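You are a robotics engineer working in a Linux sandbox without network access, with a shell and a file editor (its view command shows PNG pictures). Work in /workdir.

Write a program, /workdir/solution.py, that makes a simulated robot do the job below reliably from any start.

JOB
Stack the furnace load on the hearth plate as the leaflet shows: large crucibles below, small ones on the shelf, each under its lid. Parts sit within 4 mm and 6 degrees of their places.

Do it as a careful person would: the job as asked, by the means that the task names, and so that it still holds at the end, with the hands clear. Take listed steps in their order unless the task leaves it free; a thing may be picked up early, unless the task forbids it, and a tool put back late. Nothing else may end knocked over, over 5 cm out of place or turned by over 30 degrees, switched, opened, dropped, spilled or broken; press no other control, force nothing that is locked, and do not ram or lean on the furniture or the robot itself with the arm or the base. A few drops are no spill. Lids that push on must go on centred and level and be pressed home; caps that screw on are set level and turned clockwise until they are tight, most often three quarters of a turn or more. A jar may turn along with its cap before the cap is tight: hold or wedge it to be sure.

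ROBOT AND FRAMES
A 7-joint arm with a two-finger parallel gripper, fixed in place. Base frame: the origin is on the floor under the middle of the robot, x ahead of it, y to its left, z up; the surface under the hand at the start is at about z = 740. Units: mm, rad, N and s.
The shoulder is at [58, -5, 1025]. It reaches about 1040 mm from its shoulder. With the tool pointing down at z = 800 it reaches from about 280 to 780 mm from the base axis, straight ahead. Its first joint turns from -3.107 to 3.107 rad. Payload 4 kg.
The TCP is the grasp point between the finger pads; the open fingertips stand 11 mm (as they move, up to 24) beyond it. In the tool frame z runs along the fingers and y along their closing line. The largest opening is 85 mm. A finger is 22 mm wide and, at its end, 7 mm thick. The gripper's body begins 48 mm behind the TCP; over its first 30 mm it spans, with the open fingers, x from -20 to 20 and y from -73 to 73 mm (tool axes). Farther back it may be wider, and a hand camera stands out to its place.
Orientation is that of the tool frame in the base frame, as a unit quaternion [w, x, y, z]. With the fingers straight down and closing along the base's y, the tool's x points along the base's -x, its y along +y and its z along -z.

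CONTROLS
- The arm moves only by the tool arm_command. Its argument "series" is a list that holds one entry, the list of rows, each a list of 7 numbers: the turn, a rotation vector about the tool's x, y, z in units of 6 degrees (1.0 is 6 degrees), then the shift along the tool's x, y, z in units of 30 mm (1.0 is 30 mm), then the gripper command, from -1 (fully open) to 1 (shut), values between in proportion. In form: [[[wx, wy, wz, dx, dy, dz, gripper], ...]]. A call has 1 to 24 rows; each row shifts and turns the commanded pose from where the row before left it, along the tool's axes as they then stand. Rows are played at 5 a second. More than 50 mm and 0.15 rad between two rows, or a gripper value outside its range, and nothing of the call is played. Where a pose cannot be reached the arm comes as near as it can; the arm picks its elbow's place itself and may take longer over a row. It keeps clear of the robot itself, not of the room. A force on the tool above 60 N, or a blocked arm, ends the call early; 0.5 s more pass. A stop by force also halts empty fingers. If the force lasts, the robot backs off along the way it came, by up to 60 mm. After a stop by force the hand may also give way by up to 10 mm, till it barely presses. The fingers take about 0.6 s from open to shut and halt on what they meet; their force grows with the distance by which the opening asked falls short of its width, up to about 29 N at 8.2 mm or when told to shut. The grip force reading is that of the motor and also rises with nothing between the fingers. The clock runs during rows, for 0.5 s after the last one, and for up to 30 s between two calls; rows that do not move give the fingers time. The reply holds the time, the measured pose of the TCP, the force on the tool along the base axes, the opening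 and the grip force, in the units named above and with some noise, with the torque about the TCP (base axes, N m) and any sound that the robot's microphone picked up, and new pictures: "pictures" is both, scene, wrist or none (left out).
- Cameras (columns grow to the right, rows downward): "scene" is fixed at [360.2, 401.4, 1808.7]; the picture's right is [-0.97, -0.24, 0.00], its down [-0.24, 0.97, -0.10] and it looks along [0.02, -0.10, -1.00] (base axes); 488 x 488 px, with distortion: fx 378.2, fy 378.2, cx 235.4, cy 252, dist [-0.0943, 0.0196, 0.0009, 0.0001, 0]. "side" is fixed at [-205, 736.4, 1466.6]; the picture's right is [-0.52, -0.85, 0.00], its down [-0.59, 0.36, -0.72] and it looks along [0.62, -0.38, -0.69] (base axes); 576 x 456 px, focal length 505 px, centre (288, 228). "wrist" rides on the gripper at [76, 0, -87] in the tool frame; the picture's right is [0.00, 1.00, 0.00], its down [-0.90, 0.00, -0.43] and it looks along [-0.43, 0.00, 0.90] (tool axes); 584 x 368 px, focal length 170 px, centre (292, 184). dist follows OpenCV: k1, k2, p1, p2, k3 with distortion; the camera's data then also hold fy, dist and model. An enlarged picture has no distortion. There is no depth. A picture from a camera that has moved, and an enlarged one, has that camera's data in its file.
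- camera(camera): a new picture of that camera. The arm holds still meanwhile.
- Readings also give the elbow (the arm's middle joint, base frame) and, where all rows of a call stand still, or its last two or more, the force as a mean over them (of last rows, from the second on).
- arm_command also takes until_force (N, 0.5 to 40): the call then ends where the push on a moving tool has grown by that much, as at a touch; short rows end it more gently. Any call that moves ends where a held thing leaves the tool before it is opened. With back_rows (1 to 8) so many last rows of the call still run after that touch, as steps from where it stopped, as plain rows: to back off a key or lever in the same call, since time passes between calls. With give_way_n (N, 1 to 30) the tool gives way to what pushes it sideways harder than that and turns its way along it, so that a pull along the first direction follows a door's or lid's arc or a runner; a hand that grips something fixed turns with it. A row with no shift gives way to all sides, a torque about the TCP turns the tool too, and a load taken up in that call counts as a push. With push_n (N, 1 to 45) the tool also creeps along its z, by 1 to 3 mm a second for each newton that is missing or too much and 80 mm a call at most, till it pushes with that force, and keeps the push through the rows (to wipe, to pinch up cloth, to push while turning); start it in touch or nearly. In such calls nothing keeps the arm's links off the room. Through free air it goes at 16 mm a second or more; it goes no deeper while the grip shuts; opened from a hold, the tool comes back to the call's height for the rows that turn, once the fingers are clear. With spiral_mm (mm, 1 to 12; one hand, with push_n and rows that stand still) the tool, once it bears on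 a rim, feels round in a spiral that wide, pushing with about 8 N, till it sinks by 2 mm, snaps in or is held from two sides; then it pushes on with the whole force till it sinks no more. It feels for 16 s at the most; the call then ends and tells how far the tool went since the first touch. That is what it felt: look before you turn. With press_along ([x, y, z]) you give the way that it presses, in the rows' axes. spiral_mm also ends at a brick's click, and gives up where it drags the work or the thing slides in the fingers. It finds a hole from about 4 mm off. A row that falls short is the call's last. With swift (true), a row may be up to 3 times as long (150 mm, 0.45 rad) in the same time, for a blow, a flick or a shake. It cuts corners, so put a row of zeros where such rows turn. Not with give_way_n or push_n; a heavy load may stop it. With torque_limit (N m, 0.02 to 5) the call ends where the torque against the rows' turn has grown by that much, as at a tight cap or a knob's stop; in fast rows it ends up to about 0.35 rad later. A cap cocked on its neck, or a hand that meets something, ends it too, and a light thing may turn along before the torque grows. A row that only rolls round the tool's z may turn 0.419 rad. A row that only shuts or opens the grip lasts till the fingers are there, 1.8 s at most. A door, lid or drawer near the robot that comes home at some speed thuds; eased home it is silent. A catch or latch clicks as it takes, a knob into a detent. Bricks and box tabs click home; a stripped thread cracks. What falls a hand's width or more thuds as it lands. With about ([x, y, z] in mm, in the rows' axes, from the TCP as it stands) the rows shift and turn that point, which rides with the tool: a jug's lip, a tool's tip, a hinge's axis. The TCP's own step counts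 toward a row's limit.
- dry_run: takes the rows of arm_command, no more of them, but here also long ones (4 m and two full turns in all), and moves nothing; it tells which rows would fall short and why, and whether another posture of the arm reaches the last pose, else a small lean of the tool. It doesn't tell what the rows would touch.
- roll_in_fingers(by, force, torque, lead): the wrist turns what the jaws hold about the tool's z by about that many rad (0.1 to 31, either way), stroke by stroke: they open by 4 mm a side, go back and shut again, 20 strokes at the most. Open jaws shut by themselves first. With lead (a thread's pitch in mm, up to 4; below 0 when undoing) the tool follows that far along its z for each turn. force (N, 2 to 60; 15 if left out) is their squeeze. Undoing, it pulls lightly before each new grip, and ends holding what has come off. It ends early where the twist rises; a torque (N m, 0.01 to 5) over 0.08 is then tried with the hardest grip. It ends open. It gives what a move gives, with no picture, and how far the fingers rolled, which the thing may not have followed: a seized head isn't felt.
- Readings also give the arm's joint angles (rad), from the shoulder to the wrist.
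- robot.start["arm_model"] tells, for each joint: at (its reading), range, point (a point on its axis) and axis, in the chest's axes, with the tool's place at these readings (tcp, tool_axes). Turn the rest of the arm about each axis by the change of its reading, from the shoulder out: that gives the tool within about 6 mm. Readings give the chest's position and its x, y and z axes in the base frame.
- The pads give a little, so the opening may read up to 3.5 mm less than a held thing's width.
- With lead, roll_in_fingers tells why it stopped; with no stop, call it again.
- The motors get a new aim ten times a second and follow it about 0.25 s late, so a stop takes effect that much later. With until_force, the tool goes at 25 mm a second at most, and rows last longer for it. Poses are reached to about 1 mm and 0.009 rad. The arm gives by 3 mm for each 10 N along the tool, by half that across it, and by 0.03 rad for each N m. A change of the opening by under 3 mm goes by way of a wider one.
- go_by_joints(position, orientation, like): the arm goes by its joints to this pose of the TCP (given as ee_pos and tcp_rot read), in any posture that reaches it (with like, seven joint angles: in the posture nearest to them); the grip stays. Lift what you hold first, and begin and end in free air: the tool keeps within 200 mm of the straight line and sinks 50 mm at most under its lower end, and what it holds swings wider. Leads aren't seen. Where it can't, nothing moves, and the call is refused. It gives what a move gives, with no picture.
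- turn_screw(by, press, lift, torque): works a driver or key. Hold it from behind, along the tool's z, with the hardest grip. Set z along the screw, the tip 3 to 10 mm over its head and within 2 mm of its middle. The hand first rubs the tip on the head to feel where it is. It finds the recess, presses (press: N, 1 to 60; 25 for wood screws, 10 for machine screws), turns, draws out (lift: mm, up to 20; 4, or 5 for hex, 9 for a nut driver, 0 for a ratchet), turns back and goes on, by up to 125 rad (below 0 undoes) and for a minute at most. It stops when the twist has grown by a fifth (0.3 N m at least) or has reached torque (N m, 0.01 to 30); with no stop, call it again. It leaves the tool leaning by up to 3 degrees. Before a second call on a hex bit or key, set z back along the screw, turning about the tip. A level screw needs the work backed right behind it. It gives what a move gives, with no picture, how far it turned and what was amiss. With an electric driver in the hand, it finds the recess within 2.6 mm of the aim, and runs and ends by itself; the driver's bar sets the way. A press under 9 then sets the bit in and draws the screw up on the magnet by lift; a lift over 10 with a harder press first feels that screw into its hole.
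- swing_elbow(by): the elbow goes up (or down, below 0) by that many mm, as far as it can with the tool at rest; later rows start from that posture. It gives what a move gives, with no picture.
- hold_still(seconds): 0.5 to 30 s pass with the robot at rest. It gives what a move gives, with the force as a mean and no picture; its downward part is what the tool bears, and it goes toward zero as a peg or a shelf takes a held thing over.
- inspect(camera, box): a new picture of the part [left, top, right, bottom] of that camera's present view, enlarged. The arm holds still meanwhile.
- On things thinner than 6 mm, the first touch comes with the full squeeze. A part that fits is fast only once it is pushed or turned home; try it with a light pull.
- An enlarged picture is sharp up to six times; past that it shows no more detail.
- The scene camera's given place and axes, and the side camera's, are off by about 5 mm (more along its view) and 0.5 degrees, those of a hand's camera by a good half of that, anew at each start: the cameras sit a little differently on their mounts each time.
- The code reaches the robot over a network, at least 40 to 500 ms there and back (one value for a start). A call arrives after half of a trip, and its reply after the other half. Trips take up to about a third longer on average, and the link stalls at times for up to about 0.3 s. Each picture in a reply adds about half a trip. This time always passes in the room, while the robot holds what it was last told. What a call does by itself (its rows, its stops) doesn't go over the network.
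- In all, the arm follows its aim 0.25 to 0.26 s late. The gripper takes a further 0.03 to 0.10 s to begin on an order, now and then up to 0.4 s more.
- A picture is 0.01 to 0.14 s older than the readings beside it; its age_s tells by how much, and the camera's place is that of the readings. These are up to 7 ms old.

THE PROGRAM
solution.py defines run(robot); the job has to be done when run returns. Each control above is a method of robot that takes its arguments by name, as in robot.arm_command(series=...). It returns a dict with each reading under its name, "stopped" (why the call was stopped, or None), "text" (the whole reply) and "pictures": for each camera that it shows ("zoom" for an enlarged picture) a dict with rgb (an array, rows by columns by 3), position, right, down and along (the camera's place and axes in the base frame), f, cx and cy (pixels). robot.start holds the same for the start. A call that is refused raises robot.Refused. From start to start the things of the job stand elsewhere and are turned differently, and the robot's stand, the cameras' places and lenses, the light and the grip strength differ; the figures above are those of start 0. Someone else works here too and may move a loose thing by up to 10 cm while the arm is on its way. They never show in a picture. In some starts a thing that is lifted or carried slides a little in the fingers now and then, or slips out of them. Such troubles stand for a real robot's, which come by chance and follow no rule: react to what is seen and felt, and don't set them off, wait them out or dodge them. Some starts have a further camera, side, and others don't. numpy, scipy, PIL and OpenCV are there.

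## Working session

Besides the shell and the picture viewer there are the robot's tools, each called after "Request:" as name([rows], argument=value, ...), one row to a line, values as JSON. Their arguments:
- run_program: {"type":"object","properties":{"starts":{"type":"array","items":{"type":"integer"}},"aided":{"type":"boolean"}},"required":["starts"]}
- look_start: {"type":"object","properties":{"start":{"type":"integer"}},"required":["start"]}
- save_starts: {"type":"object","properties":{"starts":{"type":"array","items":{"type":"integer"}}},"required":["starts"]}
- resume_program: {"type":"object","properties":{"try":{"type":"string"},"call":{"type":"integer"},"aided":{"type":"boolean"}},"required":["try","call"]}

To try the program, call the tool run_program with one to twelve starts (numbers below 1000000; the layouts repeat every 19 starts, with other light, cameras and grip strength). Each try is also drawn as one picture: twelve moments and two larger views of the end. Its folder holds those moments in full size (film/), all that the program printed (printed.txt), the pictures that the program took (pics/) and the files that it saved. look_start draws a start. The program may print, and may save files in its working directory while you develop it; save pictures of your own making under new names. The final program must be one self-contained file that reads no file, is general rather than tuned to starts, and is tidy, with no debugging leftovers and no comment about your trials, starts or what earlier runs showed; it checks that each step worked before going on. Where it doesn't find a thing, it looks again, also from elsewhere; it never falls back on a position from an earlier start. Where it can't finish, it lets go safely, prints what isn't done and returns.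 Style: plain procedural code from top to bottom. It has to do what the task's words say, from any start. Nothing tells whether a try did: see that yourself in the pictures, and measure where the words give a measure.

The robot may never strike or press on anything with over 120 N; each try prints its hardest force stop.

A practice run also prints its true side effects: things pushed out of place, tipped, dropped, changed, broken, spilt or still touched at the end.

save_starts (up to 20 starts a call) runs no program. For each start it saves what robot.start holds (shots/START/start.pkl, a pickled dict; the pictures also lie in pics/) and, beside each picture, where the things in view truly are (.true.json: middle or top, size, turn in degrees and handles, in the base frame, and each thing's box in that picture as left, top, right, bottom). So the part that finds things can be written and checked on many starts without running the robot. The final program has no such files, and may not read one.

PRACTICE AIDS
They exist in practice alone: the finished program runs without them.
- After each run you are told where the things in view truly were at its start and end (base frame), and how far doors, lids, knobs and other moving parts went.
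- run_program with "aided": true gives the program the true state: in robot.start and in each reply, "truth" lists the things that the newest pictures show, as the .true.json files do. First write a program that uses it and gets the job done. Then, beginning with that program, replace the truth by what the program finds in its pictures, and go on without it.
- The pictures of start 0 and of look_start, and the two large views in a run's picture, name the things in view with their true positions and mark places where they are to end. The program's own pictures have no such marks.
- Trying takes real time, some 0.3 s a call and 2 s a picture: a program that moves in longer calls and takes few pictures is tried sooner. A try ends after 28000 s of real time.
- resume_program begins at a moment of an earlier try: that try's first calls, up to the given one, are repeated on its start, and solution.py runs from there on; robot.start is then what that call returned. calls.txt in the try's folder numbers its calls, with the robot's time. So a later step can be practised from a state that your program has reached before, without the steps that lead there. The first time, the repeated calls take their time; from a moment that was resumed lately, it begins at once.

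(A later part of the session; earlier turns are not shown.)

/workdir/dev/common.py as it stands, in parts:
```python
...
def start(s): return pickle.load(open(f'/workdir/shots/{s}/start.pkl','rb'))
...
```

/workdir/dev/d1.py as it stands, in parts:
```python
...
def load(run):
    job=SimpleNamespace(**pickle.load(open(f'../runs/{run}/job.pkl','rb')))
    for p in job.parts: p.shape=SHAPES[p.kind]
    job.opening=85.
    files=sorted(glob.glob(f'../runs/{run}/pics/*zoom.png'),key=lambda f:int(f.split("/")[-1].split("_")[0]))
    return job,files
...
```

```bash
cd /workdir/dev; cat p9_work.py
```

```text
# ---------------------------------------------------------------- keeping track of the parts

def adopt(part, fitted):
    part.foot, part.axes = fitted.foot, fitted.axes


def look_around(job, point):
    """A picture of the bench round a point; tells whether all loose parts there are as they were known."""
    before = {part.identity for part in job.parts}
    update_parts(job, [picture_of_bench(job, at_height(point, job.table), (170, 110))])
    return before == {part.identity for part in job.parts}


def underside(part):
    return min(corners[:, 2].min() for corners in hulls(part)) if tilt_of(part) >= FALLEN else part.foot[2]


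def stray_blobs(job, view, shape):
    """Points on the plates or the bench where the view shows something unknown of this shape's colour and size."""
    images = materials(job, view)
    likeness = images["tan"] if shape.tan else images["white"] * ramp(images["light"], 1.1, 1.3)
    known = silhouette(view, [part for part in job.parts if part.shape.tan == shape.tan and part is not job.hearth], 2)
    mask = ((likeness > 0.5) & (known == 0)).astype(np.uint8)
    mask = cv2.morphologyEx(mask, cv2.MORPH_OPEN, np.ones((5, 5), np.uint8))
    _, _, stats, centres = cv2.connectedComponentsWithStats(mask)
    plates = sorted((part for part in job.parts if part.kind in PLATES), key=lambda plate: -plate.foot[2])
    for area, (column, row) in zip(stats[1:, cv2.CC_STAT_AREA], centres[1:] + 0.5):
        ray = view.axes @ [(column - view.cx) / view.f, (row - view.cy) / view.f, 1]
        for plate in plates + [None]:
            z = plate.foot[2] + plate.shape.top if plate else job.table
            distance = (z + 0.8 * shape.radius - view.place[2]) / ray[2]
            point = at_height(view.place + distance * ray, z)
            if plate is None or part_distance(plate, point - UP) < 0:
                break
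        size = area * (distance / view.f) ** 2 / (2 * shape.radius * max(shape.height, 1.5 * shape.radius))
        if 0.25 < size < 1.8 and point @ job.ahead > job.front and fixture_distance(job, point + 10 * UP) > 3:
            yield point


def shows_from_aside(job, part, turned):
    """Whether a slanting look bears out a find; from straight above, a flat thing may pass for a tall one."""
    if not look_at(job, middle_of(part), 220.0, turned, 0.57):
        return True
    view = close_up(job, np.concatenate(hulls(part)), 25.0)
    log("second look", has_gone(job, view, part))  # DEV
    snap(job, view, [part])  # DEV
    return not has_gone(job, view, part)


def fit_fallen(job, kind, point):
    """Takes a close look at a point and fits the part there in each way that it may lie. None if it isn't there."""
    shape = SHAPES[kind]
    for turned in (0.0, 1.2):
        if not look_at(job, point + 10 * UP, 190.0, turned, 0.25):
            continue
        view = picture_of_bench(job, point + 10 * UP, (70, 70))
        point = min([*stray_blobs(job, view, shape), point + 25 * job.ahead], key=lambda p: flat(p - point))
        fits = []
        for tilt in np.radians(shape.rests):
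            for heading in HEADINGS if 0.1 < tilt < 3 else [0.0]:
                guess = make_part(kind, point)
                guess.axes = turn(heading * UP) @ turn([0, tilt, 0])
                guess.foot = guess.foot + at_height(point - middle_of(guess), point[2] - underside(guess))
                guess = search_pose(view, guess, (11, 11, 0, 0, 0, 0.13), others=job.parts)
                fits.append(fit_pose(view, guess, (3, 3, 1, 0.03, 0.03, 0.1), others=job.parts))
        fits = [fit for fit in fits if len(outline(view, fit[0], job.parts)[0]) > 45] or [(None, 0.0)]
        part, support = max(fits, key=lambda fit: fit[1])
        log("fallen", kind, point, sorted([(round(float(f[1]), 2), round(np.degrees(tilt_of(f[0]))), round(np.degrees(heading_of(f[0].axes[:, 2])))) for f in fits if f[0]])[::-1][:5])  # DEV
        snap(job, view, [part] if part else [])  # DEV
        if support > 0.65:
            return part if shows_from_aside(job, part, turned) else None
    return None


def search_for(job, kind, attempt):
    """Looks for a part that is lacking, standing or fallen: round the hand first, then all over the bench."""
    middle, tried = at_height(job.tcp, job.table), []
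    travel(job, (job.tcp, job.axes))
    set_fingers(job, FULL_OPENING)
    for turned in (0.0, 1.2, -1.2, None):
        if turned is None:
            views = scan_bench(job, 35.0 * (attempt % 3))
        else:
            views = [picture_of_bench(job, middle, (250, 160))] if look_at(job, middle, 300.0, turned) else []
        update_parts(job, views)
        blobs = [point for view in views if kind not in PLATES for point in stray_blobs(job, view, SHAPES[kind])]
        for point in sorted(blobs, key=lambda point: flat(point - middle))[:8]:
            if kind in lacking(job) and all(flat(point - other) > 20 for other in tried):
                tried.append(point)
                job.parts += filter(None, [fit_fallen(job, kind, point)])
        if kind not in lacking(job):
            return


def locate(job, view, part, span):
    """Fits a standing part to a picture, up to span away from where it was thought to be."""
    turning = span / 150 if part.kind in PLATES else 0
    found = search_pose(view, part, (span, span, 0, 0, 0, turning), others=job.parts)
    found, support = fit_pose(view, found, (3, 3, 0.1, 0, 0, turning), others=job.parts)
    log("locate", part.kind, found.foot - part.foot, support, level=2)  # DEV
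    if support > 0.55:
        adopt(part, found)
    return support > 0.55


def find_stack_again(job):
    """Looks for the hearth plate from several sides, and moves what stands on it along with it."""
    hearth = job.hearth
    for turned in (0.0, 1.2, -1.2):
        if not look_at(job, hearth.foot, 320.0, turned):
            continue
        view = picture_of_bench(job, hearth.foot, (250, 160))
        if not locate(job, view, hearth, 8.0):
            found = spot_plate(job, [view], hearth.kind)
            if found is None:
                continue
            adopt(hearth, found)
        for part in sorted((part for part in job.parts if part.seat), key=lambda part: part.foot[2]):
            part.foot, part.axes = seat_foot(part.seat), part.seat.support.axes
            locate(job, view, part, 2.0)
        return
    raise Trouble("the hearth plate is no longer to be seen")


# ---------------------------------------------------------------- picking up

def hold(job, part, tcp, axes):
    """Notes where the part sits in the hand, given the hand's pose that goes with the part's."""
    job.load, job.load_foot, job.load_axes = part, (part.foot - tcp) @ axes, axes.T @ part.axes


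def still_held(job):
    return job.opening > job.load_width - 3.5


def pick_up(job, plan):
    """Takes a last look at the part from just above it, grips it and checks the grip."""
    part, shape = plan.part, plan.part.shape
    heading = heading_of(part.axes[:, 0])
    tcp, axes = grasp_pose(shape, upright_foot(part), plan.pick, plan.lean, plan.width)
    above = shape.height - shape.grip + 10
    if not move(job, tcp + above * UP, axes, settle=True):
        return False
    view = close_up(job, np.concatenate(hulls(part)), 12.0)
    found = locate(job, view, part, 6.0)
    snap(job, view, [part])  # DEV
    if not found or (part.kind in PLATES and is_reversed(view, part)):
        return False
    plan.pick += wrap(heading_of(part.axes[:, 0]) - heading)
    plan.origin = bench_seat(upright_foot(part), heading_of(part.axes[:, 0]))
    tcp, axes = grasp_pose(shape, upright_foot(part), plan.pick, plan.lean, plan.width)
    bias = view.tcp - job.tcp
    move(job, tcp - bias + (above - 7) * UP, axes)
    if not move(job, tcp - bias + 3 * UP, axes, until_force=5.0):
        return False
    move(job, tcp - bias)
    log("grip at", (job.tcp + bias - tcp) @ axes, "bias", bias, level=2)  # DEV
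    set_fingers(job, 0.0)
    log("width", job.opening, job.reply["grasp_force"], np.array(job.reply["contact_force"]), level=2)  # DEV
    if not -4.5 < job.opening - plan.width < 2.5:
        set_fingers(job, plan.width + APPROACH_GAP)
        return False
    hold(job, part, job.tcp + bias, job.axes)
    # The fingers centre and straighten the part along their closing line.
    job.load_foot[1] = 0.0
    job.load_axes = turn(np.cross(job.load_axes[:, 2], job.load_axes[:, 2] * (1, 0, 1))) @ job.load_axes
    job.load_width = job.opening
    move(job, job.tcp + 14 * UP, step=7.0)
    return True


# ---------------------------------------------------------------- setting down

def see_load(job, view):
    """Measures how the load sits in the fingers, also if it has slid. Tells whether it was seen there."""
    load, frame = job.load, view.tool_axes
    load.foot, load.axes = view.tcp + frame @ job.load_foot, frame @ job.load_axes
    slack = np.array([2, 0.5, 0.5, 0.005, 0.001 * load.shape.height, 0.01 * (load.kind in PLATES)])
    found, support = fit_pose(view, load, slack, frame)
    supports = [support]  # DEV
    if support < 0.9:
        depth = (load.shape.height - load.shape.grip) / 2
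        plumb = hand_axes(hand_heading(frame), 0.0)
        slid = shifted(load, np.array([0, 0, depth, 0, 0, 0]), plumb)
        slid = search_pose(view, slid, (4, 0, depth, 0, 0.12, 0), plumb)
        slid, slid_support = fit_pose(view, slid, slack * (1, 1, 4, 1, 2, 1), frame)
        supports.append(slid_support)  # DEV
        if slid_support > support + 0.04 + 0.012 * np.linalg.norm(slid.foot - found.foot):
            found, support = slid, slid_support
    log("load", (found.foot - load.foot) @ frame, "tilt", turn_between(load.axes, found.axes) @ load.axes.T @ frame * 57.3, "y", (found.foot - view.tcp) @ frame[:, 1], np.array(supports), level=2)  # DEV
    if support > 0.5:
        adopt(load, found)
        hold(job, load, view.tcp, frame)
    return support > 0.5


def picture_of_seat(job, seat, around):
    rim = ring(*seat_foot(seat) + seat.depth * UP, job.load.shape.radius + around, np.arange(8) * np.pi / 4)[0]
    return close_up(job, np.concatenate([*hulls(job.load), *([] if job.load.kind in PLATES else [rim])]), 8.0)


def support_in_place(job, view, seat, span):
    """Locates what the load is to stand on. False only if the picture shows that it isn't there."""
    if seat.support.kind == "bench" or job.load.kind in PLATES or locate(job, view, seat.support, span):
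        return True
    return len(outline(view, seat.support, job.parts)[0]) < 60


def aim(job, seat, offset):
    """The hand's pose that stands the load upright at this offset from its seat."""
    correction = np.cross(job.load.axes[:, 2], seat.support.axes[:, 2])
    if job.load.kind in PLATES:
        correction += wrap(heading_of(seat.support.axes[:, 0]) - heading_of(job.load.axes[:, 0])) * UP
    axes = turn(correction) @ job.axes
    return seat_foot(seat) + offset - axes @ job.load_foot, axes


def push_down(job, goal):
    """Lowers the load by feel until it stands; tells how far above goal that is."""
    left = (job.load.foot - goal)[2]
    for _ in range(3):
        before = left
        move(job, job.tcp - (left + 1.5) * UP, step=0.9, until_force=4.0)
        left = (job.load.foot - goal)[2]
        log("down", job.load.foot - goal, np.array(job.reply["contact_force"]), bool(job.reply["stopped"]), level=2)  # DEV
        if left < 1.0 or left > before - 0.6:
            break
    return left


def lower_into(job, seat, offset):
    """Steps down to the rim, making up for the arm's errors, and goes on by feel. Tells whether the load sank in."""
    goal = seat_foot(seat) + offset
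    if not move(job, *aim(job, seat, offset + (seat.depth + 7) * UP), until_force=8.0):
        return False
    for height in (4.0, 2.5, 1.8, 1.5):
        miss = job.load.foot - goal
        log("miss", height, miss, level=2)  # DEV
        if flat(miss) < 0.55 and miss[2] < seat.depth + 5:
            break
        move(job, job.tcp - miss * (0.6, 0.6, 1) + (seat.depth + height) * UP)
    if push_down(job, goal) > 2.0:
        return False
    for _ in range(2):
        miss = job.load.foot - seat_foot(seat)
        if flat(miss) > 1.0 and seat.depth > 0:
            move(job, job.tcp - miss * (0.6, 0.6, 0) + 2.0 * UP)
            push_down(job, goal)
    return True


def set_down(job, plan):
    """Carries the load to its seat, lines it up by sight and lowers it until it stands."""
    seat = plan.seat
    pose = grasp_pose(job.load.shape, seat_foot(seat), plan.place, plan.lean, plan.width)
    if not any(still_held(job) and travel(job, pose) for _ in range(2)) or not still_held(job):
        return False
    view = picture_of_seat(job, seat, 20.0)
    see_load(job, view)
    in_place = support_in_place(job, view, seat, 6.0)
    snap(job, view, [job.load, seat.support])  # DEV
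    if not in_place and not seat.checked:
        return False
    for ahead, across in ((0, 0), (0, 0), (1.5, 0), (-1.5, 0), (0, 1.5), (0, -1.5)):
        move(job, *aim(job, seat, (seat.depth + 16) * UP), settle=True)
        if not still_held(job):
            return False
        view = picture_of_seat(job, seat, 3.0)
        if see_load(job, view):
            hold(job, job.load, job.tcp, job.axes)
        if seat.support.kind not in PLATES:
            support_in_place(job, view, seat, 2.0)
        snap(job, view, [job.load, seat.support])  # DEV
        if lower_into(job, seat, ahead * level(plan.place) + across * level(plan.place + np.pi / 2)):
            return True
    return False


def let_go(job, width):
    """Opens the fingers a little, lifts them clear of the part and opens them further."""
    shape, job.load = job.load.shape, None
    set_fingers(job, width + RELEASE_GAP)
    move(job, job.tcp + (shape.height - shape.grip + 12) * UP, step=15.0)
    set_fingers(job, max(width + APPROACH_GAP, 50.0))


def sits_right(job, view, part):
    """Whether a picture shows the part centred, level and right down on its seat."""
    found, support = fit_pose(view, part, (2, 2, 2, 0.03, 0.03, 0.02 * (part.kind in PLATES)), others=job.parts)
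    miss = middle_of(found) - seat_foot(part.seat) - part.shape.height / 2 * UP
    log("seated", part.kind, miss, "tilt", found.axes[:2, 2] * 57.3, support)  # DEV
    snap(job, view, [found])  # DEV
    return support > 0.55 and flat(miss) < 3.0 and miss[2] < 2.2 and flat(found.axes[:, 2]) < 0.09


def check_seated(job, part, seat):
    """Looks whether the part sits on its seat, if need be from other sides. If not, it counts as loose or lost."""
    for turned in (0.0, 0.9, -0.9):
        part.foot, part.axes, part.seat = seat_foot(seat), seat.support.axes, seat
        if turned and not look_at(job, part.foot, 200.0, turned, 0.3):
            continue
        view = close_up(job, np.concatenate(hulls(part)), 10.0)
        if sits_right(job, view, part):
            locate(job, view, part, 2.0)
            part.seat = None if seat.support.kind == "bench" else seat
            return
    part.seat = None
    found = search_pose(view, shifted(part, np.r_[seat.depth / 2 * UP, 0, 0, 0], np.eye(3)), (6, 6, 0, 0.2, 0.2, 0))
    found, support = fit_pose(view, found, (3, 3, 3, 0.1, 0.1, 0.02 * (part.kind in PLATES)), others=job.parts)
    log("NOT SEATED", found.foot - part.foot, found.axes[:2, 2] * 57.3, support)  # DEV
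    adopt(part, found)
    if support < 0.6:
        forget(job, part)


def review_layer(job, kind):
    """Looks over all the stacked parts of one kind again, and more closely at any that seems disturbed."""
    layer = [part for part in parts_of(job, kind) if part.seat]
    if look_at(job, np.mean([middle_of(part) for part in layer], 0), 250.0, 0.0, 0.4):
        view = close_up(job, np.concatenate([corners for part in layer for corners in hulls(part)]), 12.0)
        log("REVIEW", kind)  # DEV
        for part in [part for part in layer if not sits_right(job, view, part)]:
            log("DOUBT", kind)  # DEV
            check_seated(job, part, part.seat)


# ---------------------------------------------------------------- standing up what has fallen

def waist_of(part):
    piece = part.shape.pieces[0]
    return on_part(part, [0, 0, (piece[0][1] + piece[-1][1]) / 2])


def has_room(job, part, pose, gap):
    """Whether the hand, opened by gap more than a fallen part is wide, can come down to this pose."""
    tcp, axes = pose
    if min(reach_margin(tcp, axes), reach_margin(tcp + 110 * UP, axes)) < 0:
        return False
    points = tcp + hand_points(2 * part.shape.radius + gap) @ axes.T + 2 * UP
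    return min(room_distance(job, points, part).min(), clutter_distance(job, points).min()) > 2.0


def waist_grips(job, part, leans, gap):
    """The poses, with these leans towards or away from its top, that grip a fallen part across its waist."""
    shape, axis = part.shape, part.axes[:, 2]
    slender = shape.height > 2 * shape.radius
    for roll, along, (lean, side) in product((0.0, 0.15, -0.15), (0.0, 0.25, -0.25) if slender else (0.0,), leans):
        axes = turn(roll * axis) @ hand_axes(heading_of(side * axis), lean)
        waist = waist_of(part) + along * shape.height * axis
        lowest_corner = abs(axes[2, :2]) @ (11, shape.radius + 8)
        overlap = min((underside(part) + 2 + lowest_corner - waist[2]) / axes[2, 2], 10)
        pose = waist + axes[:, 2] * (overlap - fingertip(2 * shape.radius)), axes
        if overlap > (0 if slender and not roll else 3) and has_room(job, part, pose, gap):
            yield pose, lean, side


def righting_grips(job, part, gap):
    """Grips from which the hand can tip the part upright, or a quarter turn that way, each with the lean it ends at."""
    swing = min(tilt_of(part), np.pi / 2)
    leans = [(swing * (share - (side > 0)), side) for share in (0.62, 0.68, 0.55) for side in (1, -1)]
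    return [(pose, lean + side * swing) for pose, lean, side in islice(waist_grips(job, part, leans, gap), 6)]


def ways_to_lay(job, part, grips):
    """For these grips, the hand's poses that set the part on an open spot, and how it then lies."""
    for spot in islice(open_spots(job, part), 25 * bool(grips)):
        for pick, lean in grips:
            for heading in HEADINGS:
                axes = hand_axes(heading, lean)
                rotation = axes @ pick[1].T
                laid = SimpleNamespace(**{**vars(part), "axes": rotation @ part.axes})
                laid.foot = laid.foot + at_height(spot - waist_of(laid), job.table - underside(laid))
                tcp = laid.foot + rotation @ (pick[0] - part.foot)
                tips = tcp[2] - fingertip(2 * part.shape.radius) * np.cos(lean) - 11 * abs(np.sin(lean))
                place = tcp + max(job.table + 2 - tips, 0) * UP, axes
                if has_room(job, part, place, APPROACH_GAP):
                    yield pick, place, laid


def plan_righting(job, part, gap):
    """A way to tip a fallen part upright on an open spot, or else to lay it there so that the hand can do that."""
    leans = list(product(LEANS[:7], (1, -1)))
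    turning_grips = [(pose, lean) for pose, lean, _ in islice(waist_grips(job, part, leans, gap), 2)]
    rest = SimpleNamespace(**{**vars(job), "parts": [other for other in job.parts if other is not part]})
    turnings = (way for way in ways_to_lay(job, part, turning_grips) if righting_grips(rest, way[2], APPROACH_GAP))
    return next(ways_to_lay(job, part, righting_grips(job, part, gap)), None) or next(turnings, None)


def stand_up(job, part):
    """One move towards getting a fallen part upright. False if the hand cannot get at it."""
    gap, way = next(((gap, way) for gap in (APPROACH_GAP, 7.0) if (way := plan_righting(job, part, gap))), (0, None))
    if way is None:
        return False
    (tcp, axes), place, laid = way
    log("STAND UP", part.kind, part.foot, np.degrees([tilt_of(part), tilt_of(laid)]), "leans", np.arcsin([axes[2, 0], place[1][2, 0]]), "sides", np.array([side_angle(tcp, axes), side_angle(*place)]), "to", laid.foot)  # DEV
    width = 2 * part.shape.radius
    set_fingers(job, width + gap)
    if travel(job, (tcp, axes)) and move(job, tcp + 45 * UP, axes) and move(job, tcp, axes, until_force=5.0):
        set_fingers(job, 0.0)
        log("width", job.opening, job.tcp - tcp, level=2)  # DEV
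        if -6 < job.opening - width < 2.5:
            hold(job, part, job.tcp, job.axes)
            job.load_width = job.opening
            move(job, job.tcp + 14 * UP, step=7.0)
            if travel(job, place) and move(job, place[0] + 12 * UP, place[1]):
                push_down(job, laid.foot)
            elif still_held(job):
                raise Trouble(f"a fallen {part.kind} could not be stood up")
    job.load = None
    set_fingers(job, width + gap)
    move(job, job.tcp + (part.shape.height + 10) * UP, step=15.0)
    forget(job, part)
    return True


# ---------------------------------------------------------------- the job

def transfer(job, plan):
    """One try at taking a part to a seat. What can't be seated is put back where it came from."""
    part = plan.part
    log("PLAN", part.kind, part.foot, "lean", plan.lean, "merits", np.array(plan.dev), "headings", np.degrees([plan.pick, plan.place]), plan.seat.support.kind)  # DEV
    set_fingers(job, plan.width + APPROACH_GAP)
    if not travel(job, grasp_pose(part.shape, part.foot, plan.pick, plan.lean, plan.width)):
        return
    if not look_around(job, part.foot):
        return
    if not pick_up(job, plan):
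        log("PICK FAILED")  # DEV
        travel(job, (job.tcp, job.axes))
        forget(job, part)
        look_around(job, part.foot)
        return
    seat = plan.seat
    if not set_down(job, plan) and still_held(job):
        log("PUT BACK")  # DEV
        plan.seat, plan.place = plan.origin, plan.pick
        if not set_down(job, plan) and still_held(job):
            raise Trouble(f"a {part.kind} could not be set down")
    near_seat = flat(part.foot - seat_foot(plan.seat)) < 15
    if not still_held(job):  # DEV
        log("LOST", part.kind, part.foot, job.opening)  # DEV
    let_go(job, plan.width)
    if near_seat:
        check_seated(job, part, plan.seat)
    else:
        forget(job, part)
    if plan.seat is not seat:
        find_stack_again(job)
        seat.checked = True


def make_room(job):
    """Moves to open spots those small parts that the finished stack would shut in."""
    for part in loose_parts(job):
        later = SimpleNamespace(**{**vars(job), "parts": finished_stack(job)})
        if (part.kind.startswith("small") and tilt_of(part) < FALLEN and flat(part.foot - job.hearth.foot) < 230
                and not easy_to_grip(later, part, part.foot)):
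            plan = plan_aside(job, part, part)
            log("SHUT IN", part.kind, part.foot, bool(plan))  # DEV
            if plan and any(part is other for other in job.parts):
                transfer(job, plan)


def work_on(job, kind, seats):
    """Takes a part of this kind to a seat, or else stands one up, or else clears the way to one."""
    wanted = [part for part in loose_parts(job) if part.kind == kind]
    wanted.sort(key=lambda part: flat(part.foot - job.tcp))
    plan = next(filter(None, (plan_transfer(job, part, seat) for seat in seats for part in wanted
                              if tilt_of(part) < FALLEN)), None)
    if plan is None and wanted and not any(stand_up(job, part) for part in wanted if tilt_of(part) >= FALLEN):
        near = [part for part in loose_parts(job) if tilt_of(part) < FALLEN and part.kind not in PLATES]
        near.sort(key=lambda part: flat(part.foot - wanted[0].foot))
        plan = next(filter(None, (plan_aside(job, part, wanted[0]) for part in near
                                  if flat(part.foot - wanted[0].foot) < 130)), None)
    if plan:
        transfer(job, plan)


def free_seats(job, seats):
    return [seat for seat in seats if all(part.seat is not seat for part in job.parts)]


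def stack(job, kind, seats):
    """Fetches parts of one kind until all these seats are filled."""
    for attempt in range(2 * len(seats) + 9):
        if kind in lacking(job):
            search_for(job, kind, attempt)
        work_on(job, kind, free_seats(job, seats))
        if not free_seats(job, seats):
            review_layer(job, kind)
        if not free_seats(job, seats):
            return
    raise Trouble(f"not every {kind} could be put in its place")


def withdraw(job):
    """Lowers whatever is still held until it stands, and takes the hand up and clear."""
    job.blocks = -np.inf  # a blocked arm must not cut this short
    if job.load:
        push_down(job, at_height(job.load.foot, job.table))
        let_go(job, job.opening)
    move(job, at_height(job.tcp, max(job.tcp[2], job.table + 230)))


def run(robot):
    job = SimpleNamespace(robot=robot, grip=-1.0, mount=np.zeros(6), table=NOMINAL_BENCH_HEIGHT,
                          parts=[], hearth=None, load=None, blocks=0)
    _JOB[0] = job  # DEV
    take_readings(job, robot.start)
    steps = list(STEPS)
    try:
        survey(job)
        import pickle  # DEV
        pickle.dump({k: v for k, v in vars(job).items() if k not in ("robot", "reply")}, open("job.pkl", "wb"))  # DEV
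        while steps:
            kind, support_kind, places, rise, depth = steps[0]
            if kind in ("prop", "shelf"):
                make_room(job)
            stack(job, kind, [make_seat(support, (x, y, rise), depth)
                              for support in parts_of(job, support_kind) for x, y in places])
            steps.pop(0)
        print("The furnace load is stacked.")
    except Exception as trouble:
        import traceback; traceback.print_exc()  # DEV
        print(f"Stopped: {trouble}. Steps not done: {', '.join(step[0] for step in steps)}.")
    withdraw(job)
```

```bash
cd /workdir/dev; cat build.sh final.sh d8.py p0_dev.py; ls ../runs/017_start3007 ../runs/017_start3007/pics | head -40; head -40 ../runs/017_start3007/calls.txt
```

```text
#!/bin/bash
cd /workdir/dev
cat p1_base.py p0_dev.py p2_parts.py p3_geo.py p4_move.py p5_bench.py p6_see.py p7_find.py p8_plan.py ${1:-p9_work.py} > ../solution.py
python3 -m py_compile ../solution.py && wc -l ../solution.py
#!/bin/bash
cd /workdir/dev
cat p1_base.py p2_parts.py p3_geo.py p4_move.py p5_bench.py p6_see.py p7_find.py p8_plan.py p9_work.py | grep -v "# DEV" | python3 -c "
import sys,re
s=re.sub(r'\n{4,}','\n\n\n',sys.stdin.read())
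open('../solution.py','w').write(s.rstrip()+'\n')"
python3 -m py_compile ../solution.py && wc -l ../solution.py
import sys,pickle,glob
_LOG='/tmp/log.txt'
exec(open('../solution.py').read())
def bench_of(s):
    st=pickle.load(open(f'../shots/{s}/start.pkl','rb'))
    job=SimpleNamespace(grip=-1.0, mount=np.zeros(6), table=740.0, parts=[], hearth=None, load=None, blocks=0)
    take_readings(job,st)
    first=[make_view(job,p,n=='wrist') for n,p in st['pictures'].items()]
    return job,first,st
if __name__=='__main__':
  ims=[]
  for s in sys.argv[1:]:
    job,first,st=bench_of(s)
    find_bench(job,first);find_leaflets(job,first)
    print(s,np.degrees(heading_of(job.ahead)).round(1),np.round([job.front,job.back,job.wall]),np.round(job.leaflets).tolist())
    steps=np.arange(-1300.,1300,4);pts=grid(740*UP,level(0),steps,steps)
    row=[cv2.resize(p['rgb'],(int(300*p['rgb'].shape[1]/p['rgb'].shape[0]),300)) for n,p in sorted(st['pictures'].items())]
    b=np.zeros((650,650,3),np.uint8)
    for i,v in enumerate(first): b[...,i]=bare_bench([v],pts)*255
    row.append(cv2.resize(b[::-1],(300,300)))
    r=np.hstack(row);ims.append(np.pad(r,((0,0),(0,1460-r.shape[1]),(0,0))))
  cv2.imwrite('/tmp/a.png',np.vstack(ims)[...,::-1])
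import time as _time  # DEV
_T0 = _time.time()  # DEV
_JOB = [None]  # DEV
def log(*items, level=1):  # DEV
    np.set_printoptions(precision=2, suppress=True, linewidth=200)  # DEV
    t = getattr(_JOB[0], "reply", {}).get("t", 0) if _JOB[0] else 0  # DEV
    text = " ".join(f"{i:.2f}" if isinstance(i, (float, np.floating)) else str(i) for i in items)  # DEV
    with open(globals().get("_LOG", "log.txt"), "a") as f:  # DEV
        f.write(f"{'  ' * (level - 1)}[{t:.0f}s c{getattr(_JOB[0], 'calls', 0)} p{getattr(_JOB[0], 'pics', 0)}] {text}\n")  # DEV
def snap(job, view, parts):  # DEV
    import pickle  # DEV
    im = view.rgb.astype(np.uint8)[..., ::-1].copy()  # DEV
    for p in [p for p in parts if p.kind != "bench"]:  # DEV
        for a, b in project(view, on_part(p, outline(view, p, job.parts)[0])) * 16 - 8:  # DEV
            cv2.circle(im, (int(a), int(b)), 12, (255, 0, 255), -1, cv2.LINE_AA, 4)  # DEV
    cv2.imwrite(f"ov_{job.pics:03d}.jpg", im)  # DEV
def keep(job):  # DEV
    import pickle  # DEV
    with open("states.pkl", "ab") as f:  # DEV
        pickle.dump({k: v for k, v in vars(job).items() if k in ("pics", "parts", "hearth", "mount", "opening", "load", "load_foot", "load_axes", "table", "tcp", "axes")}, f)  # DEV
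../runs/017_start3007:
calls.txt
film
film.png
pics
printed.txt
solution.py

../runs/017_start3007/pics:
000_scene.json
000_scene.png
000_side.json
000_side.png
000_wrist.json
000_wrist.png
005_zoom.json
005_zoom.png
009_zoom.json
009_zoom.png
013_zoom.json
013_zoom.png
017_zoom.json
017_zoom.png
021_zoom.json
021_zoom.png
026_zoom.json
026_zoom.png
030_zoom.json
030_zoom.png
035_zoom.json
035_zoom.png
040_zoom.json
040_zoom.png
044_zoom.json
044_zoom.png
049_zoom.json
049_zoom.png
054_zoom.json
054_zoom.png
059_zoom.json
1 3.1 s swing_elbow
2 7.4 s arm_command
3 8.4 s swing_elbow
4 8.6 s inspect
5 9.7 s swing_elbow
6 10.8 s arm_command
7 11.8 s swing_elbow
8 12.0 s inspect
9 13.1 s swing_elbow
10 15.8 s arm_command
11 16.0 s inspect
12 18.4 s arm_command
13 21.0 s swing_elbow
14 21.2 s inspect
15 23.6 s arm_command
16 24.6 s swing_elbow
17 24.8 s inspect
18 26.0 s swing_elbow
19 27.6 s arm_command
20 28.8 s swing_elbow
21 29.0 s inspect
22 30.1 s swing_elbow
23 31.0 s arm_command
24 32.0 s swing_elbow
25 32.3 s inspect
26 33.5 s swing_elbow
27 34.4 s arm_command
28 35.4 s swing_elbow
29 35.6 s inspect
30 38.0 s swing_elbow
31 39.0 s arm_command
32 40.1 s swing_elbow
33 40.3 s inspect
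34 41.4 s swing_elbow
35 43.5 s arm_command
36 44.6 s swing_elbow
37 44.8 s inspect
38 45.9 s swing_elbow
39 47.0 s arm_command
40 48.0 s swing_elbow
```

```bash
cd /workdir/dev; ./build.sh; python3 - <<'E'
import pickle,numpy as np
np.set_printoptions(precision=2,suppress=True,linewidth=200)
import glob,os
for s in sorted(int(os.path.basename(p)) for p in glob.glob('../shots/*')):
    st=pickle.load(open(f'../shots/{s}/start.pkl','rb'))
    print(s,s%19,np.array(st['ee_pos']),np.array(st['joint angles']),np.array(st['elbow']),np.array(st['chest position']))
E
```

```text
1633 ../solution.py
0 0 [ 421.1  117.4 1087.9] [-0.44  0.29 -0.99  1.52  0.24  1.46  2.58] [ 160.8  -57.1 1431.9] [  -0.1    0.1 1024.8]
1 1 [ 473.7  266.2 1002.2] [ 0.38  0.49 -0.3   1.38  0.15  1.29  2.45] [ 242.7   68.9 1397.6] [   0.1    0.1 1024.9]
2 2 [ 211.7  408.3 1056.6] [ 1.21  0.3  -0.    1.46  0.    1.38  1.93] [ 110.5  116.1 1424.1] [   0.1   -0.1 1024.6]
3 3 [  50.2  457.2 1033.1] [ 1.57  0.37 -0.04  1.44  0.01  1.33  1.54] [  64.3  153.1 1418.3] [   0.2    0.1 1024.8]
4 4 [ 398.7  178.1 1006. ] [-0.02  0.28 -0.64  1.72  0.18  1.2   2.47] [ 171.9  -10.1 1428.8] [   0.     0.2 1024.8]
5 5 [ 245.3  339.2 1010.5] [ 1.06  0.23 -0.01  1.72  0.    1.2   2.07] [ 109.2   78.4 1435.9] [   0.    -0.  1024.9]
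6 6 [491.  319.2 987.3] [ 0.53  0.59 -0.19  1.23  0.11  1.32  2.42] [ 266.3  113.9 1375.1] [   0.1    0.  1024.8]
7 7 [ 304.9  344.4 1040.8] [ 0.92  0.29 -0.05  1.54  0.01  1.32  2.18] [ 138.9   91.3 1427.4] [  -0.1   -0.1 1024.8]
8 8 [ 198.3  382.  1087.1] [ 1.21  0.23 -0.01  1.47  0.    1.45  1.92] [  97.5   87.6 1434.6] [  -0.2   -0.1 1024.9]
9 9 [ 112.9  445.7 1043.6] [ 1.45  0.34 -0.    1.45  0.    1.35  1.69] [  85.   141.3 1420. ] [   0.    -0.2 1024.8]
10 10 [381.  265.5 989.6] [ 0.51  0.33 -0.24  1.67  0.08  1.16  2.37] [ 179.8   62.7 1426.5] [  -0.1   -0.1 1024.7]
11 11 [ 266.4  328.  1049.7] [ 0.96  0.2  -0.06  1.62  0.01  1.32  2.12] [ 112.9   65.2 1438.2] [   0.     0.1 1024.6]
12 12 [ 422.5  135.8 1082. ] [-0.37  0.31 -0.99  1.51  0.26  1.45  2.52] [ 172.1  -54.7 1426.4] [  -0.     0.  1024.9]
13 13 [  7.8 459.7 998. ] [ 1.67  0.41 -0.01  1.5   0.01  1.23  1.46] [  51.2  166.  1408.1] [   0.     0.1 1024.8]
14 14 [ 305.4  343.8 1027.5] [ 0.93  0.29 -0.03  1.57  0.01  1.28  2.19] [ 137.5   94.3 1426.6] [   0.1    0.1 1024.6]
15 15 [ 214.1  363.9 1006.5] [ 1.16  0.25 -0.    1.7   0.    1.19  1.97] [ 103.1   92.8 1432.3] [  -0.1    0.  1024.9]
16 16 [ 325.5  324.6 1084.5] [ 0.87  0.26 -0.01  1.43  0.    1.45  2.26] [ 132.2   76.2 1432.3] [  -0.2    0.  1025. ]
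17 17 [ 431.8  119.5 1023.6] [-0.46  0.41 -1.09  1.65  0.38  1.31  2.44] [ 206.2  -81.1 1411. ] [   0.1    0.1 1024.8]
18 18 [ 219.2  401.1 1017.5] [1.19 0.32 0.   1.56 0.   1.26 1.95] [ 113.6  121.6 1425.5] [  -0.1   -0.  1024.8]
100 5 [499.2 120.9 997.8] [-0.28  0.53 -0.87  1.51  0.41  1.3   2.5 ] [ 259.8  -67.1 1391.4] [  -0.1   -0.1 1024.8]
101 6 [ 432.2   79.  1089.5] [-0.7   0.47 -1.4   1.51  0.46  1.55  2.45] [ 193.6 -128.1 1400.9] [  -0.1    0.1 1024.6]
102 7 [ 451.7  -86.3 1082.5] [ 0.02  0.21  0.31  1.5  -0.07  1.43 -2.85] [ 153.2   -3.8 1439.3] [  -0.2   -0.  1024.9]
103 8 [ 233.7  378.5 1030.5] [ 1.13  0.28 -0.01  1.58  0.    1.28  2.  ] [ 113.4  100.5 1429.6] [  -0.1    0.  1024.9]
104 9 [ 467.2  -44.9 1063.8] [ 2.12 -0.74  1.46  1.55  0.74  1.66  2.52] [ 216.  -232.5 1341.2] [  -0.1    0.1 1024.7]
105 10 [ 543.3    9.3 1010.4] [-0.5   0.6  -0.91  1.38  0.47  1.39  2.73] [ 258.2 -118.8 1372.8] [   0.    -0.  1024.8]
106 11 [ 420.   187.1 1006.2] [-0.04  0.35 -0.7   1.66  0.24  1.22  2.43] [ 200.2  -11.  1420.4] [   0.     0.  1024.8]
107 12 [ 280.   364.7 1075.4] [ 1.01  0.28 -0.01  1.44  0.    1.43  2.11] [ 124.2   96.5 1429.3] [   0.    -0.1 1025. ]
108 13 [276.3 363.5 993.5] [ 0.96  0.33 -0.09  1.64  0.03  1.18  2.08] [ 140.2  110.2 1422.9] [  -0.2   -0.1 1024.8]
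109 14 [ 130.2  441.  1004.2] [ 1.35  0.37 -0.08  1.54  0.03  1.23  1.7 ] [  97.1  148.  1419.3] [  -0.1    0.1 1025. ]
110 15 [ 399.9  168.9 1086. ] [-0.14  0.23 -0.76  1.53  0.16  1.44  2.51] [ 151.   -19.9 1435.9] [  -0.1   -0.1 1024.8]
111 16 [473.  145.7 991.3] [-0.2   0.48 -0.81  1.58  0.36  1.24  2.47] [ 242.9  -46.3 1399.4] [   0.2   -0.3 1025. ]
112 17 [ 450.5  -93.1 1055.7] [ 0.25  0.25  0.62  1.58 -0.15  1.36 -2.75] [ 163.8   20.6 1432.2] [  -0.     0.1 1024.9]
113 18 [ 431.8  158.1 1062.2] [-0.33  0.4  -1.06  1.52  0.35  1.43  2.39] [ 208.8  -58.6 1416.9] [   0.2    0.1 1024.8]
114 0 [277.3 409.4 987. ] [ 1.07  0.42 -0.01  1.52  0.01  1.2   2.06] [ 148.6  145.6 1410.1] [  -0.1    0.1 1024.7]
115 1 [ 350.   298.2 1052.3] [ 0.75  0.27 -0.06  1.53  0.02  1.35  2.33] [ 142.9   70.4 1429.3] [   0.    -0.2 1024.7]
116 2 [ 378.2  183.9 1035.5] [ 0.04  0.21 -0.58  1.7   0.12  1.27  2.49] [ 143.4   -4.6 1432.9] [   0.1   -0.1 1024.8]
117 3 [  89.5  451.3 1029.6] [ 1.46  0.36 -0.06  1.47  0.02  1.31  1.62] [  81.3  147.7 1419.7] [   0.1    0.  1024.7]
118 4 [ -3.  446.2 994.3] [ 1.67  0.38 -0.06  1.55  0.02  1.21  1.41] [  48.7  158.  1417.1] [   0.1   -0.  1024.9]
119 5 [279.2 365.4 988.9] [1.03 0.33 0.   1.64 0.   1.16 2.11] [ 135.7  112.8 1424.4] [  -0.1    0.1 1024.8]
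120 6 [ 447.7  106.  1089.5] [-0.53  0.45 -1.24  1.45  0.43  1.54  2.45] [ 210.5  -95.1 1405.5] [   0.2   -0.  1025. ]
121 7 [ 325.   325.1 1072.4] [ 0.86  0.26 -0.02  1.47  0.01  1.41  2.25] [ 135.    78.6 1431.5] [  -0.    -0.2 1024.8]
122 8 [ 55.2 456.5 980.5] [ 1.55  0.41 -0.04  1.56  0.02  1.18  1.55] [  69.4  166.5 1411.6] [  -0.2   -0.  1024.7]
123 9 [ 325.3  324.8 1067.8] [ 0.86  0.27 -0.03  1.48  0.01  1.4   2.25] [ 135.2   80.4 1433.3] [   0.2    0.  1024.9]
124 10 [ 412.9  261.7 1089.4] [ 0.51  0.31 -0.18  1.35  0.05  1.49  2.46] [ 172.6   60.1 1424. ] [   0.2   -0.1 1024.6]
125 11 [ 197.4  415.3 1022. ] [ 1.21  0.33 -0.06  1.53  0.02  1.28  1.87] [ 113.1  125.2 1421.8] [  -0.    -0.  1024.7]
126 12 [ 189.   419.3 1064.3] [ 1.28  0.31  0.02  1.43 -0.01  1.41  1.88] [ 100.8  122.3 1426.5] [   0.1    0.1 1024.6]
127 13 [225.1 408.8 985.6] [1.19 0.37 0.   1.6  0.   1.17 1.96] [ 121.   139.5 1417.6] [   0.     0.  1024.8]
128 14 [ 363.3  249.9 1029.8] [ 0.47  0.24 -0.27  1.65  0.07  1.26  2.39] [ 149.4   40.1 1432.1] [  -0.    -0.  1024.8]
129 15 [ 314.5  335.6 1075.7] [ 0.89  0.27 -0.04  1.45  0.01  1.42  2.21] [ 133.6   83.9 1431.6] [  -0.1    0.2 1024.8]
130 16 [542.6  32.  991.2] [-0.46  0.63 -0.93  1.42  0.5   1.34  2.66] [ 272.8 -115.5 1368. ] [  -0.    -0.1 1024.7]
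131 17 [457.6 127.2 994.8] [-0.28  0.43 -0.85  1.64  0.34  1.22  2.5 ] [ 223.6  -55.4 1408.4] [   0.     0.2 1024.8]
132 18 [ 357.   290.  1014.2] [ 0.72  0.29 -0.07  1.62  0.02  1.23  2.35] [ 153.9   73.1 1430.5] [  -0.     0.1 1024.8]
133 0 [159.4 397.  989.2] [ 1.31  0.3  -0.02  1.7   0.01  1.15  1.81] [  96.3  119.4 1428.9] [   0.1    0.  1024.9]
134 1 [ 410.4  137.2 1036.9] [-0.37  0.31 -0.97  1.67  0.26  1.3   2.49] [ 173.7  -52.4 1429.5] [   0.1    0.  1024.8]
135 2 [ 374.4  266.9 1087.7] [ 0.5   0.26 -0.27  1.44  0.07  1.46  2.37] [ 155.    44.7 1434.4] [  -0.1   -0.  1024.9]
136 3 [ 355.8  291.  1027.1] [ 0.72  0.28 -0.07  1.59  0.02  1.27  2.35] [ 147.4   70.9 1428.4] [   0.2    0.1 1024.7]
137 4 [  88.9  365.6 1087.2] [ 1.49  0.13 -0.    1.58  0.    1.43  1.65] [  69.2   55.7 1444. ] [   0.2   -0.  1024.8]
138 5 [  95.4  440.6 1012.1] [ 1.46  0.35 -0.04  1.54  0.01  1.25  1.64] [  79.7  142.8 1420.8] [  -0.    -0.1 1024.8]
139 6 [ 230.5  397.8 1084.6] [ 1.2   0.29  0.05  1.39 -0.01  1.46  1.99] [ 110.   111.6 1430.1] [  -0.1    0.1 1024.7]
3006 4 [ 536.6   84.6 1005.7] [-0.36  0.63 -0.96  1.39  0.51  1.39  2.54] [ 283.3  -96.2 1369.2] [  -0.     0.  1024.9]
3007 5 [ 459.9    9.9 1018.6] [ 2.23 -0.74  1.51  1.69  0.74  1.52  2.36] [ 241.5 -211.7 1339.3] [   0.1   -0.  1024.9]
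3010 8 [ 460.    -4.2 1064.9] [ 2.22 -0.81  1.34  1.57  0.8   1.73  2.33] [ 252.6 -231.1 1319.8] [  -0.    -0.  1024.8]
```

View /workdir/runs/017_start3007/film.png

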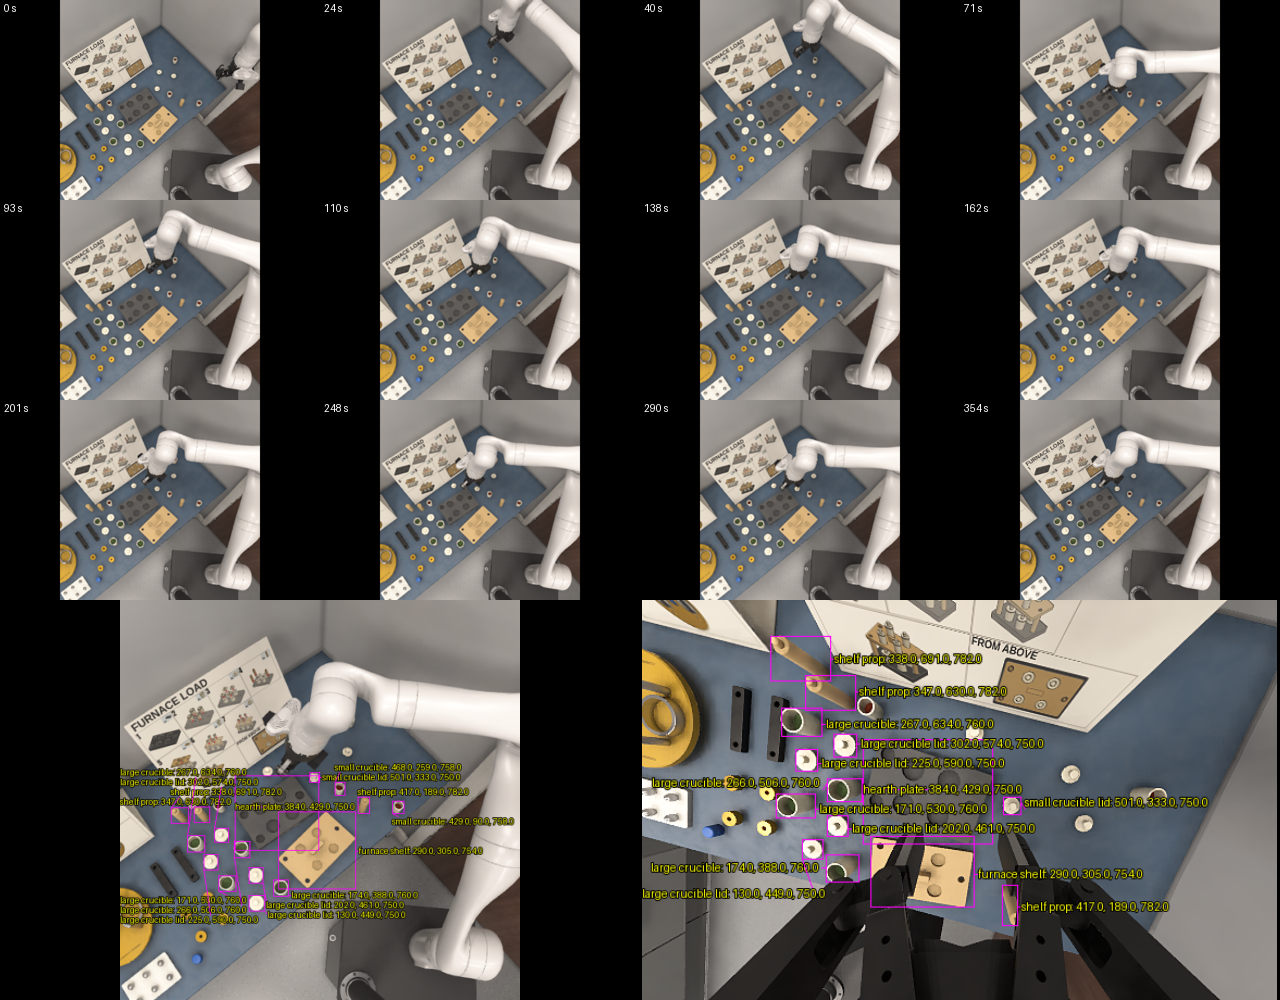

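Request:
save_starts(starts=[5001,5002,5003,5004,5005,5006,5007,5008,5009,5010,5011,5012,5013,5014,5015,5016,5017,5018,5019,5020])

```text
shots/5001: start.pkl, pics/000_scene.true.json, pics/000_wrist.true.json, pics/000_side.true.json
shots/5002: start.pkl, pics/000_scene.true.json, pics/000_wrist.true.json, pics/000_side.true.json
shots/5003: start.pkl, pics/000_scene.true.json, pics/000_wrist.true.json, pics/000_side.true.json
shots/5004: start.pkl, pics/000_scene.true.json, pics/000_wrist.true.json, pics/000_side.true.json
shots/5005: start.pkl, pics/000_scene.true.json, pics/000_wrist.true.json, pics/000_side.true.json
shots/5006: start.pkl, pics/000_scene.true.json, pics/000_wrist.true.json, pics/000_side.true.json
shots/5007: start.pkl, pics/000_scene.true.json, pics/000_wrist.true.json, pics/000_side.true.json
shots/5008: start.pkl, pics/000_scene.true.json, pics/000_wrist.true.json, pics/000_side.true.json
shots/5009: start.pkl, pics/000_scene.true.json, pics/000_wrist.true.json, pics/000_side.true.json
shots/5010: start.pkl, pics/000_scene.true.json, pics/000_wrist.true.json, pics/000_side.true.json
shots/5011: start.pkl, pics/000_scene.true.json, pics/000_wrist.true.json, pics/000_side.true.json
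shots/5012: start.pkl, pics/000_scene.true.json, pics/000_wrist.true.json, pics/000_side.true.json
shots/5013: start.pkl, pics/000_scene.true.json, pics/000_wrist.true.json, pics/000_side.true.json
shots/5014: start.pkl, pics/000_scene.true.json, pics/000_wrist.true.json, pics/000_side.true.json
shots/5015: start.pkl, pics/000_scene.true.json, pics/000_wrist.true.json, pics/000_side.true.json
shots/5016: start.pkl, pics/000_scene.true.json, pics/000_wrist.true.json, pics/000_side.true.json
shots/5017: start.pkl, pics/000_scene.true.json, pics/000_wrist.true.json, pics/000_side.true.json
shots/5018: start.pkl, pics/000_scene.true.json, pics/000_wrist.true.json, pics/000_side.true.json
shots/5019: start.pkl, pics/000_scene.true.json, pics/000_wrist.true.json, pics/000_side.true.json
shots/5020: start.pkl, pics/000_scene.true.json, pics/000_wrist.true.json, pics/000_side.true.json
```

Request:
save_starts(starts=[71234,82345,93456,104567,215678,326789,437890,548901,659012,760123,871234,982345,13579,24680,35791,46802,57913,68024,79135,80246])

```text
shots/71234: start.pkl, pics/000_scene.true.json, pics/000_wrist.true.json, pics/000_side.true.json
shots/82345: start.pkl, pics/000_scene.true.json, pics/000_wrist.true.json, pics/000_side.true.json
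shots/93456: start.pkl, pics/000_scene.true.json, pics/000_wrist.true.json, pics/000_side.true.json
shots/104567: start.pkl, pics/000_scene.true.json, pics/000_wrist.true.json, pics/000_side.true.json
shots/215678: start.pkl, pics/000_scene.true.json, pics/000_wrist.true.json, pics/000_side.true.json
shots/326789: start.pkl, pics/000_scene.true.json, pics/000_wrist.true.json, pics/000_side.true.json
shots/437890: start.pkl, pics/000_scene.true.json, pics/000_wrist.true.json, pics/000_side.true.json
shots/548901: start.pkl, pics/000_scene.true.json, pics/000_wrist.true.json, pics/000_side.true.json
shots/659012: start.pkl, pics/000_scene.true.json, pics/000_wrist.true.json, pics/000_side.true.json
shots/760123: start.pkl, pics/000_scene.true.json, pics/000_wrist.true.json, pics/000_side.true.json
shots/871234: start.pkl, pics/000_scene.true.json, pics/000_wrist.true.json, pics/000_side.true.json
shots/982345: start.pkl, pics/000_scene.true.json, pics/000_wrist.true.json, pics/000_side.true.json
shots/13579: start.pkl, pics/000_scene.true.json, pics/000_wrist.true.json, pics/000_side.true.json
shots/24680: start.pkl, pics/000_scene.true.json, pics/000_wrist.true.json, pics/000_side.true.json
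shots/35791: start.pkl, pics/000_scene.true.json, pics/000_wrist.true.json, pics/000_side.true.json
shots/46802: start.pkl, pics/000_scene.true.json, pics/000_wrist.true.json, pics/000_side.true.json
shots/57913: start.pkl, pics/000_scene.true.json, pics/000_wrist.true.json, pics/000_side.true.json
shots/68024: start.pkl, pics/000_scene.true.json, pics/000_wrist.true.json, pics/000_side.true.json
shots/79135: start.pkl, pics/000_scene.true.json, pics/000_wrist.true.json, pics/000_side.true.json
shots/80246: start.pkl, pics/000_scene.true.json, pics/000_wrist.true.json, pics/000_side.true.json
```

Request:
save_starts(starts=[20,21,22,23,24,25,26,27,28,29,30,31,32,33,34,35,36,37,38,39])

```text
shots/20: start.pkl, pics/000_scene.true.json, pics/000_wrist.true.json, pics/000_side.true.json
shots/21: start.pkl, pics/000_scene.true.json, pics/000_wrist.true.json, pics/000_side.true.json
shots/22: start.pkl, pics/000_scene.true.json, pics/000_wrist.true.json, pics/000_side.true.json
shots/23: start.pkl, pics/000_scene.true.json, pics/000_wrist.true.json, pics/000_side.true.json
shots/24: start.pkl, pics/000_scene.true.json, pics/000_wrist.true.json, pics/000_side.true.json
shots/25: start.pkl, pics/000_scene.true.json, pics/000_wrist.true.json, pics/000_side.true.json
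shots/26: start.pkl, pics/000_scene.true.json, pics/000_wrist.true.json, pics/000_side.true.json
shots/27: start.pkl, pics/000_scene.true.json, pics/000_wrist.true.json, pics/000_side.true.json
shots/28: start.pkl, pics/000_scene.true.json, pics/000_wrist.true.json, pics/000_side.true.json
shots/29: start.pkl, pics/000_scene.true.json, pics/000_wrist.true.json, pics/000_side.true.json
shots/30: start.pkl, pics/000_scene.true.json, pics/000_wrist.true.json, pics/000_side.true.json
shots/31: start.pkl, pics/000_scene.true.json, pics/000_wrist.true.json, pics/000_side.true.json
shots/32: start.pkl, pics/000_scene.true.json, pics/000_wrist.true.json, pics/000_side.true.json
shots/33: start.pkl, pics/000_scene.true.json, pics/000_wrist.true.json, pics/000_side.true.json
shots/34: start.pkl, pics/000_scene.true.json, pics/000_wrist.true.json, pics/000_side.true.json
shots/35: start.pkl, pics/000_scene.true.json, pics/000_wrist.true.json, pics/000_side.true.json
shots/36: start.pkl, pics/000_scene.true.json, pics/000_wrist.true.json, pics/000_side.true.json
shots/37: start.pkl, pics/000_scene.true.json, pics/000_wrist.true.json, pics/000_side.true.json
shots/38: start.pkl, pics/000_scene.true.json, pics/000_wrist.true.json, pics/000_side.true.json
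shots/39: start.pkl, pics/000_scene.true.json, pics/000_wrist.true.json, pics/000_side.true.json
```

Request:
save_starts(starts=[900001,900002,900003,900004,900005,900006,900007,900008,900009,900010,900011,900012,900013,900014,900015,900016,900017,900018,900019,900020])

```text
shots/900001: start.pkl, pics/000_scene.true.json, pics/000_wrist.true.json, pics/000_side.true.json
shots/900002: start.pkl, pics/000_scene.true.json, pics/000_wrist.true.json, pics/000_side.true.json
shots/900003: start.pkl, pics/000_scene.true.json, pics/000_wrist.true.json, pics/000_side.true.json
shots/900004: start.pkl, pics/000_scene.true.json, pics/000_wrist.true.json, pics/000_side.true.json
shots/900005: start.pkl, pics/000_scene.true.json, pics/000_wrist.true.json, pics/000_side.true.json
shots/900006: start.pkl, pics/000_scene.true.json, pics/000_wrist.true.json, pics/000_side.true.json
shots/900007: start.pkl, pics/000_scene.true.json, pics/000_wrist.true.json, pics/000_side.true.json
shots/900008: start.pkl, pics/000_scene.true.json, pics/000_wrist.true.json, pics/000_side.true.json
shots/900009: start.pkl, pics/000_scene.true.json, pics/000_wrist.true.json, pics/000_side.true.json
shots/900010: start.pkl, pics/000_scene.true.json, pics/000_wrist.true.json, pics/000_side.true.json
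shots/900011: start.pkl, pics/000_scene.true.json, pics/000_wrist.true.json, pics/000_side.true.json
shots/900012: start.pkl, pics/000_scene.true.json, pics/000_wrist.true.json, pics/000_side.true.json
shots/900013: start.pkl, pics/000_scene.true.json, pics/000_wrist.true.json, pics/000_side.true.json
shots/900014: start.pkl, pics/000_scene.true.json, pics/000_wrist.true.json, pics/000_side.true.json
shots/900015: start.pkl, pics/000_scene.true.json, pics/000_wrist.true.json, pics/000_side.true.json
shots/900016: start.pkl, pics/000_scene.true.json, pics/000_wrist.true.json, pics/000_side.true.json
shots/900017: start.pkl, pics/000_scene.true.json, pics/000_wrist.true.json, pics/000_side.true.json
shots/900018: start.pkl, pics/000_scene.true.json, pics/000_wrist.true.json, pics/000_side.true.json
shots/900019: start.pkl, pics/000_scene.true.json, pics/000_wrist.true.json, pics/000_side.true.json
shots/900020: start.pkl, pics/000_scene.true.json, pics/000_wrist.true.json, pics/000_side.true.json
```

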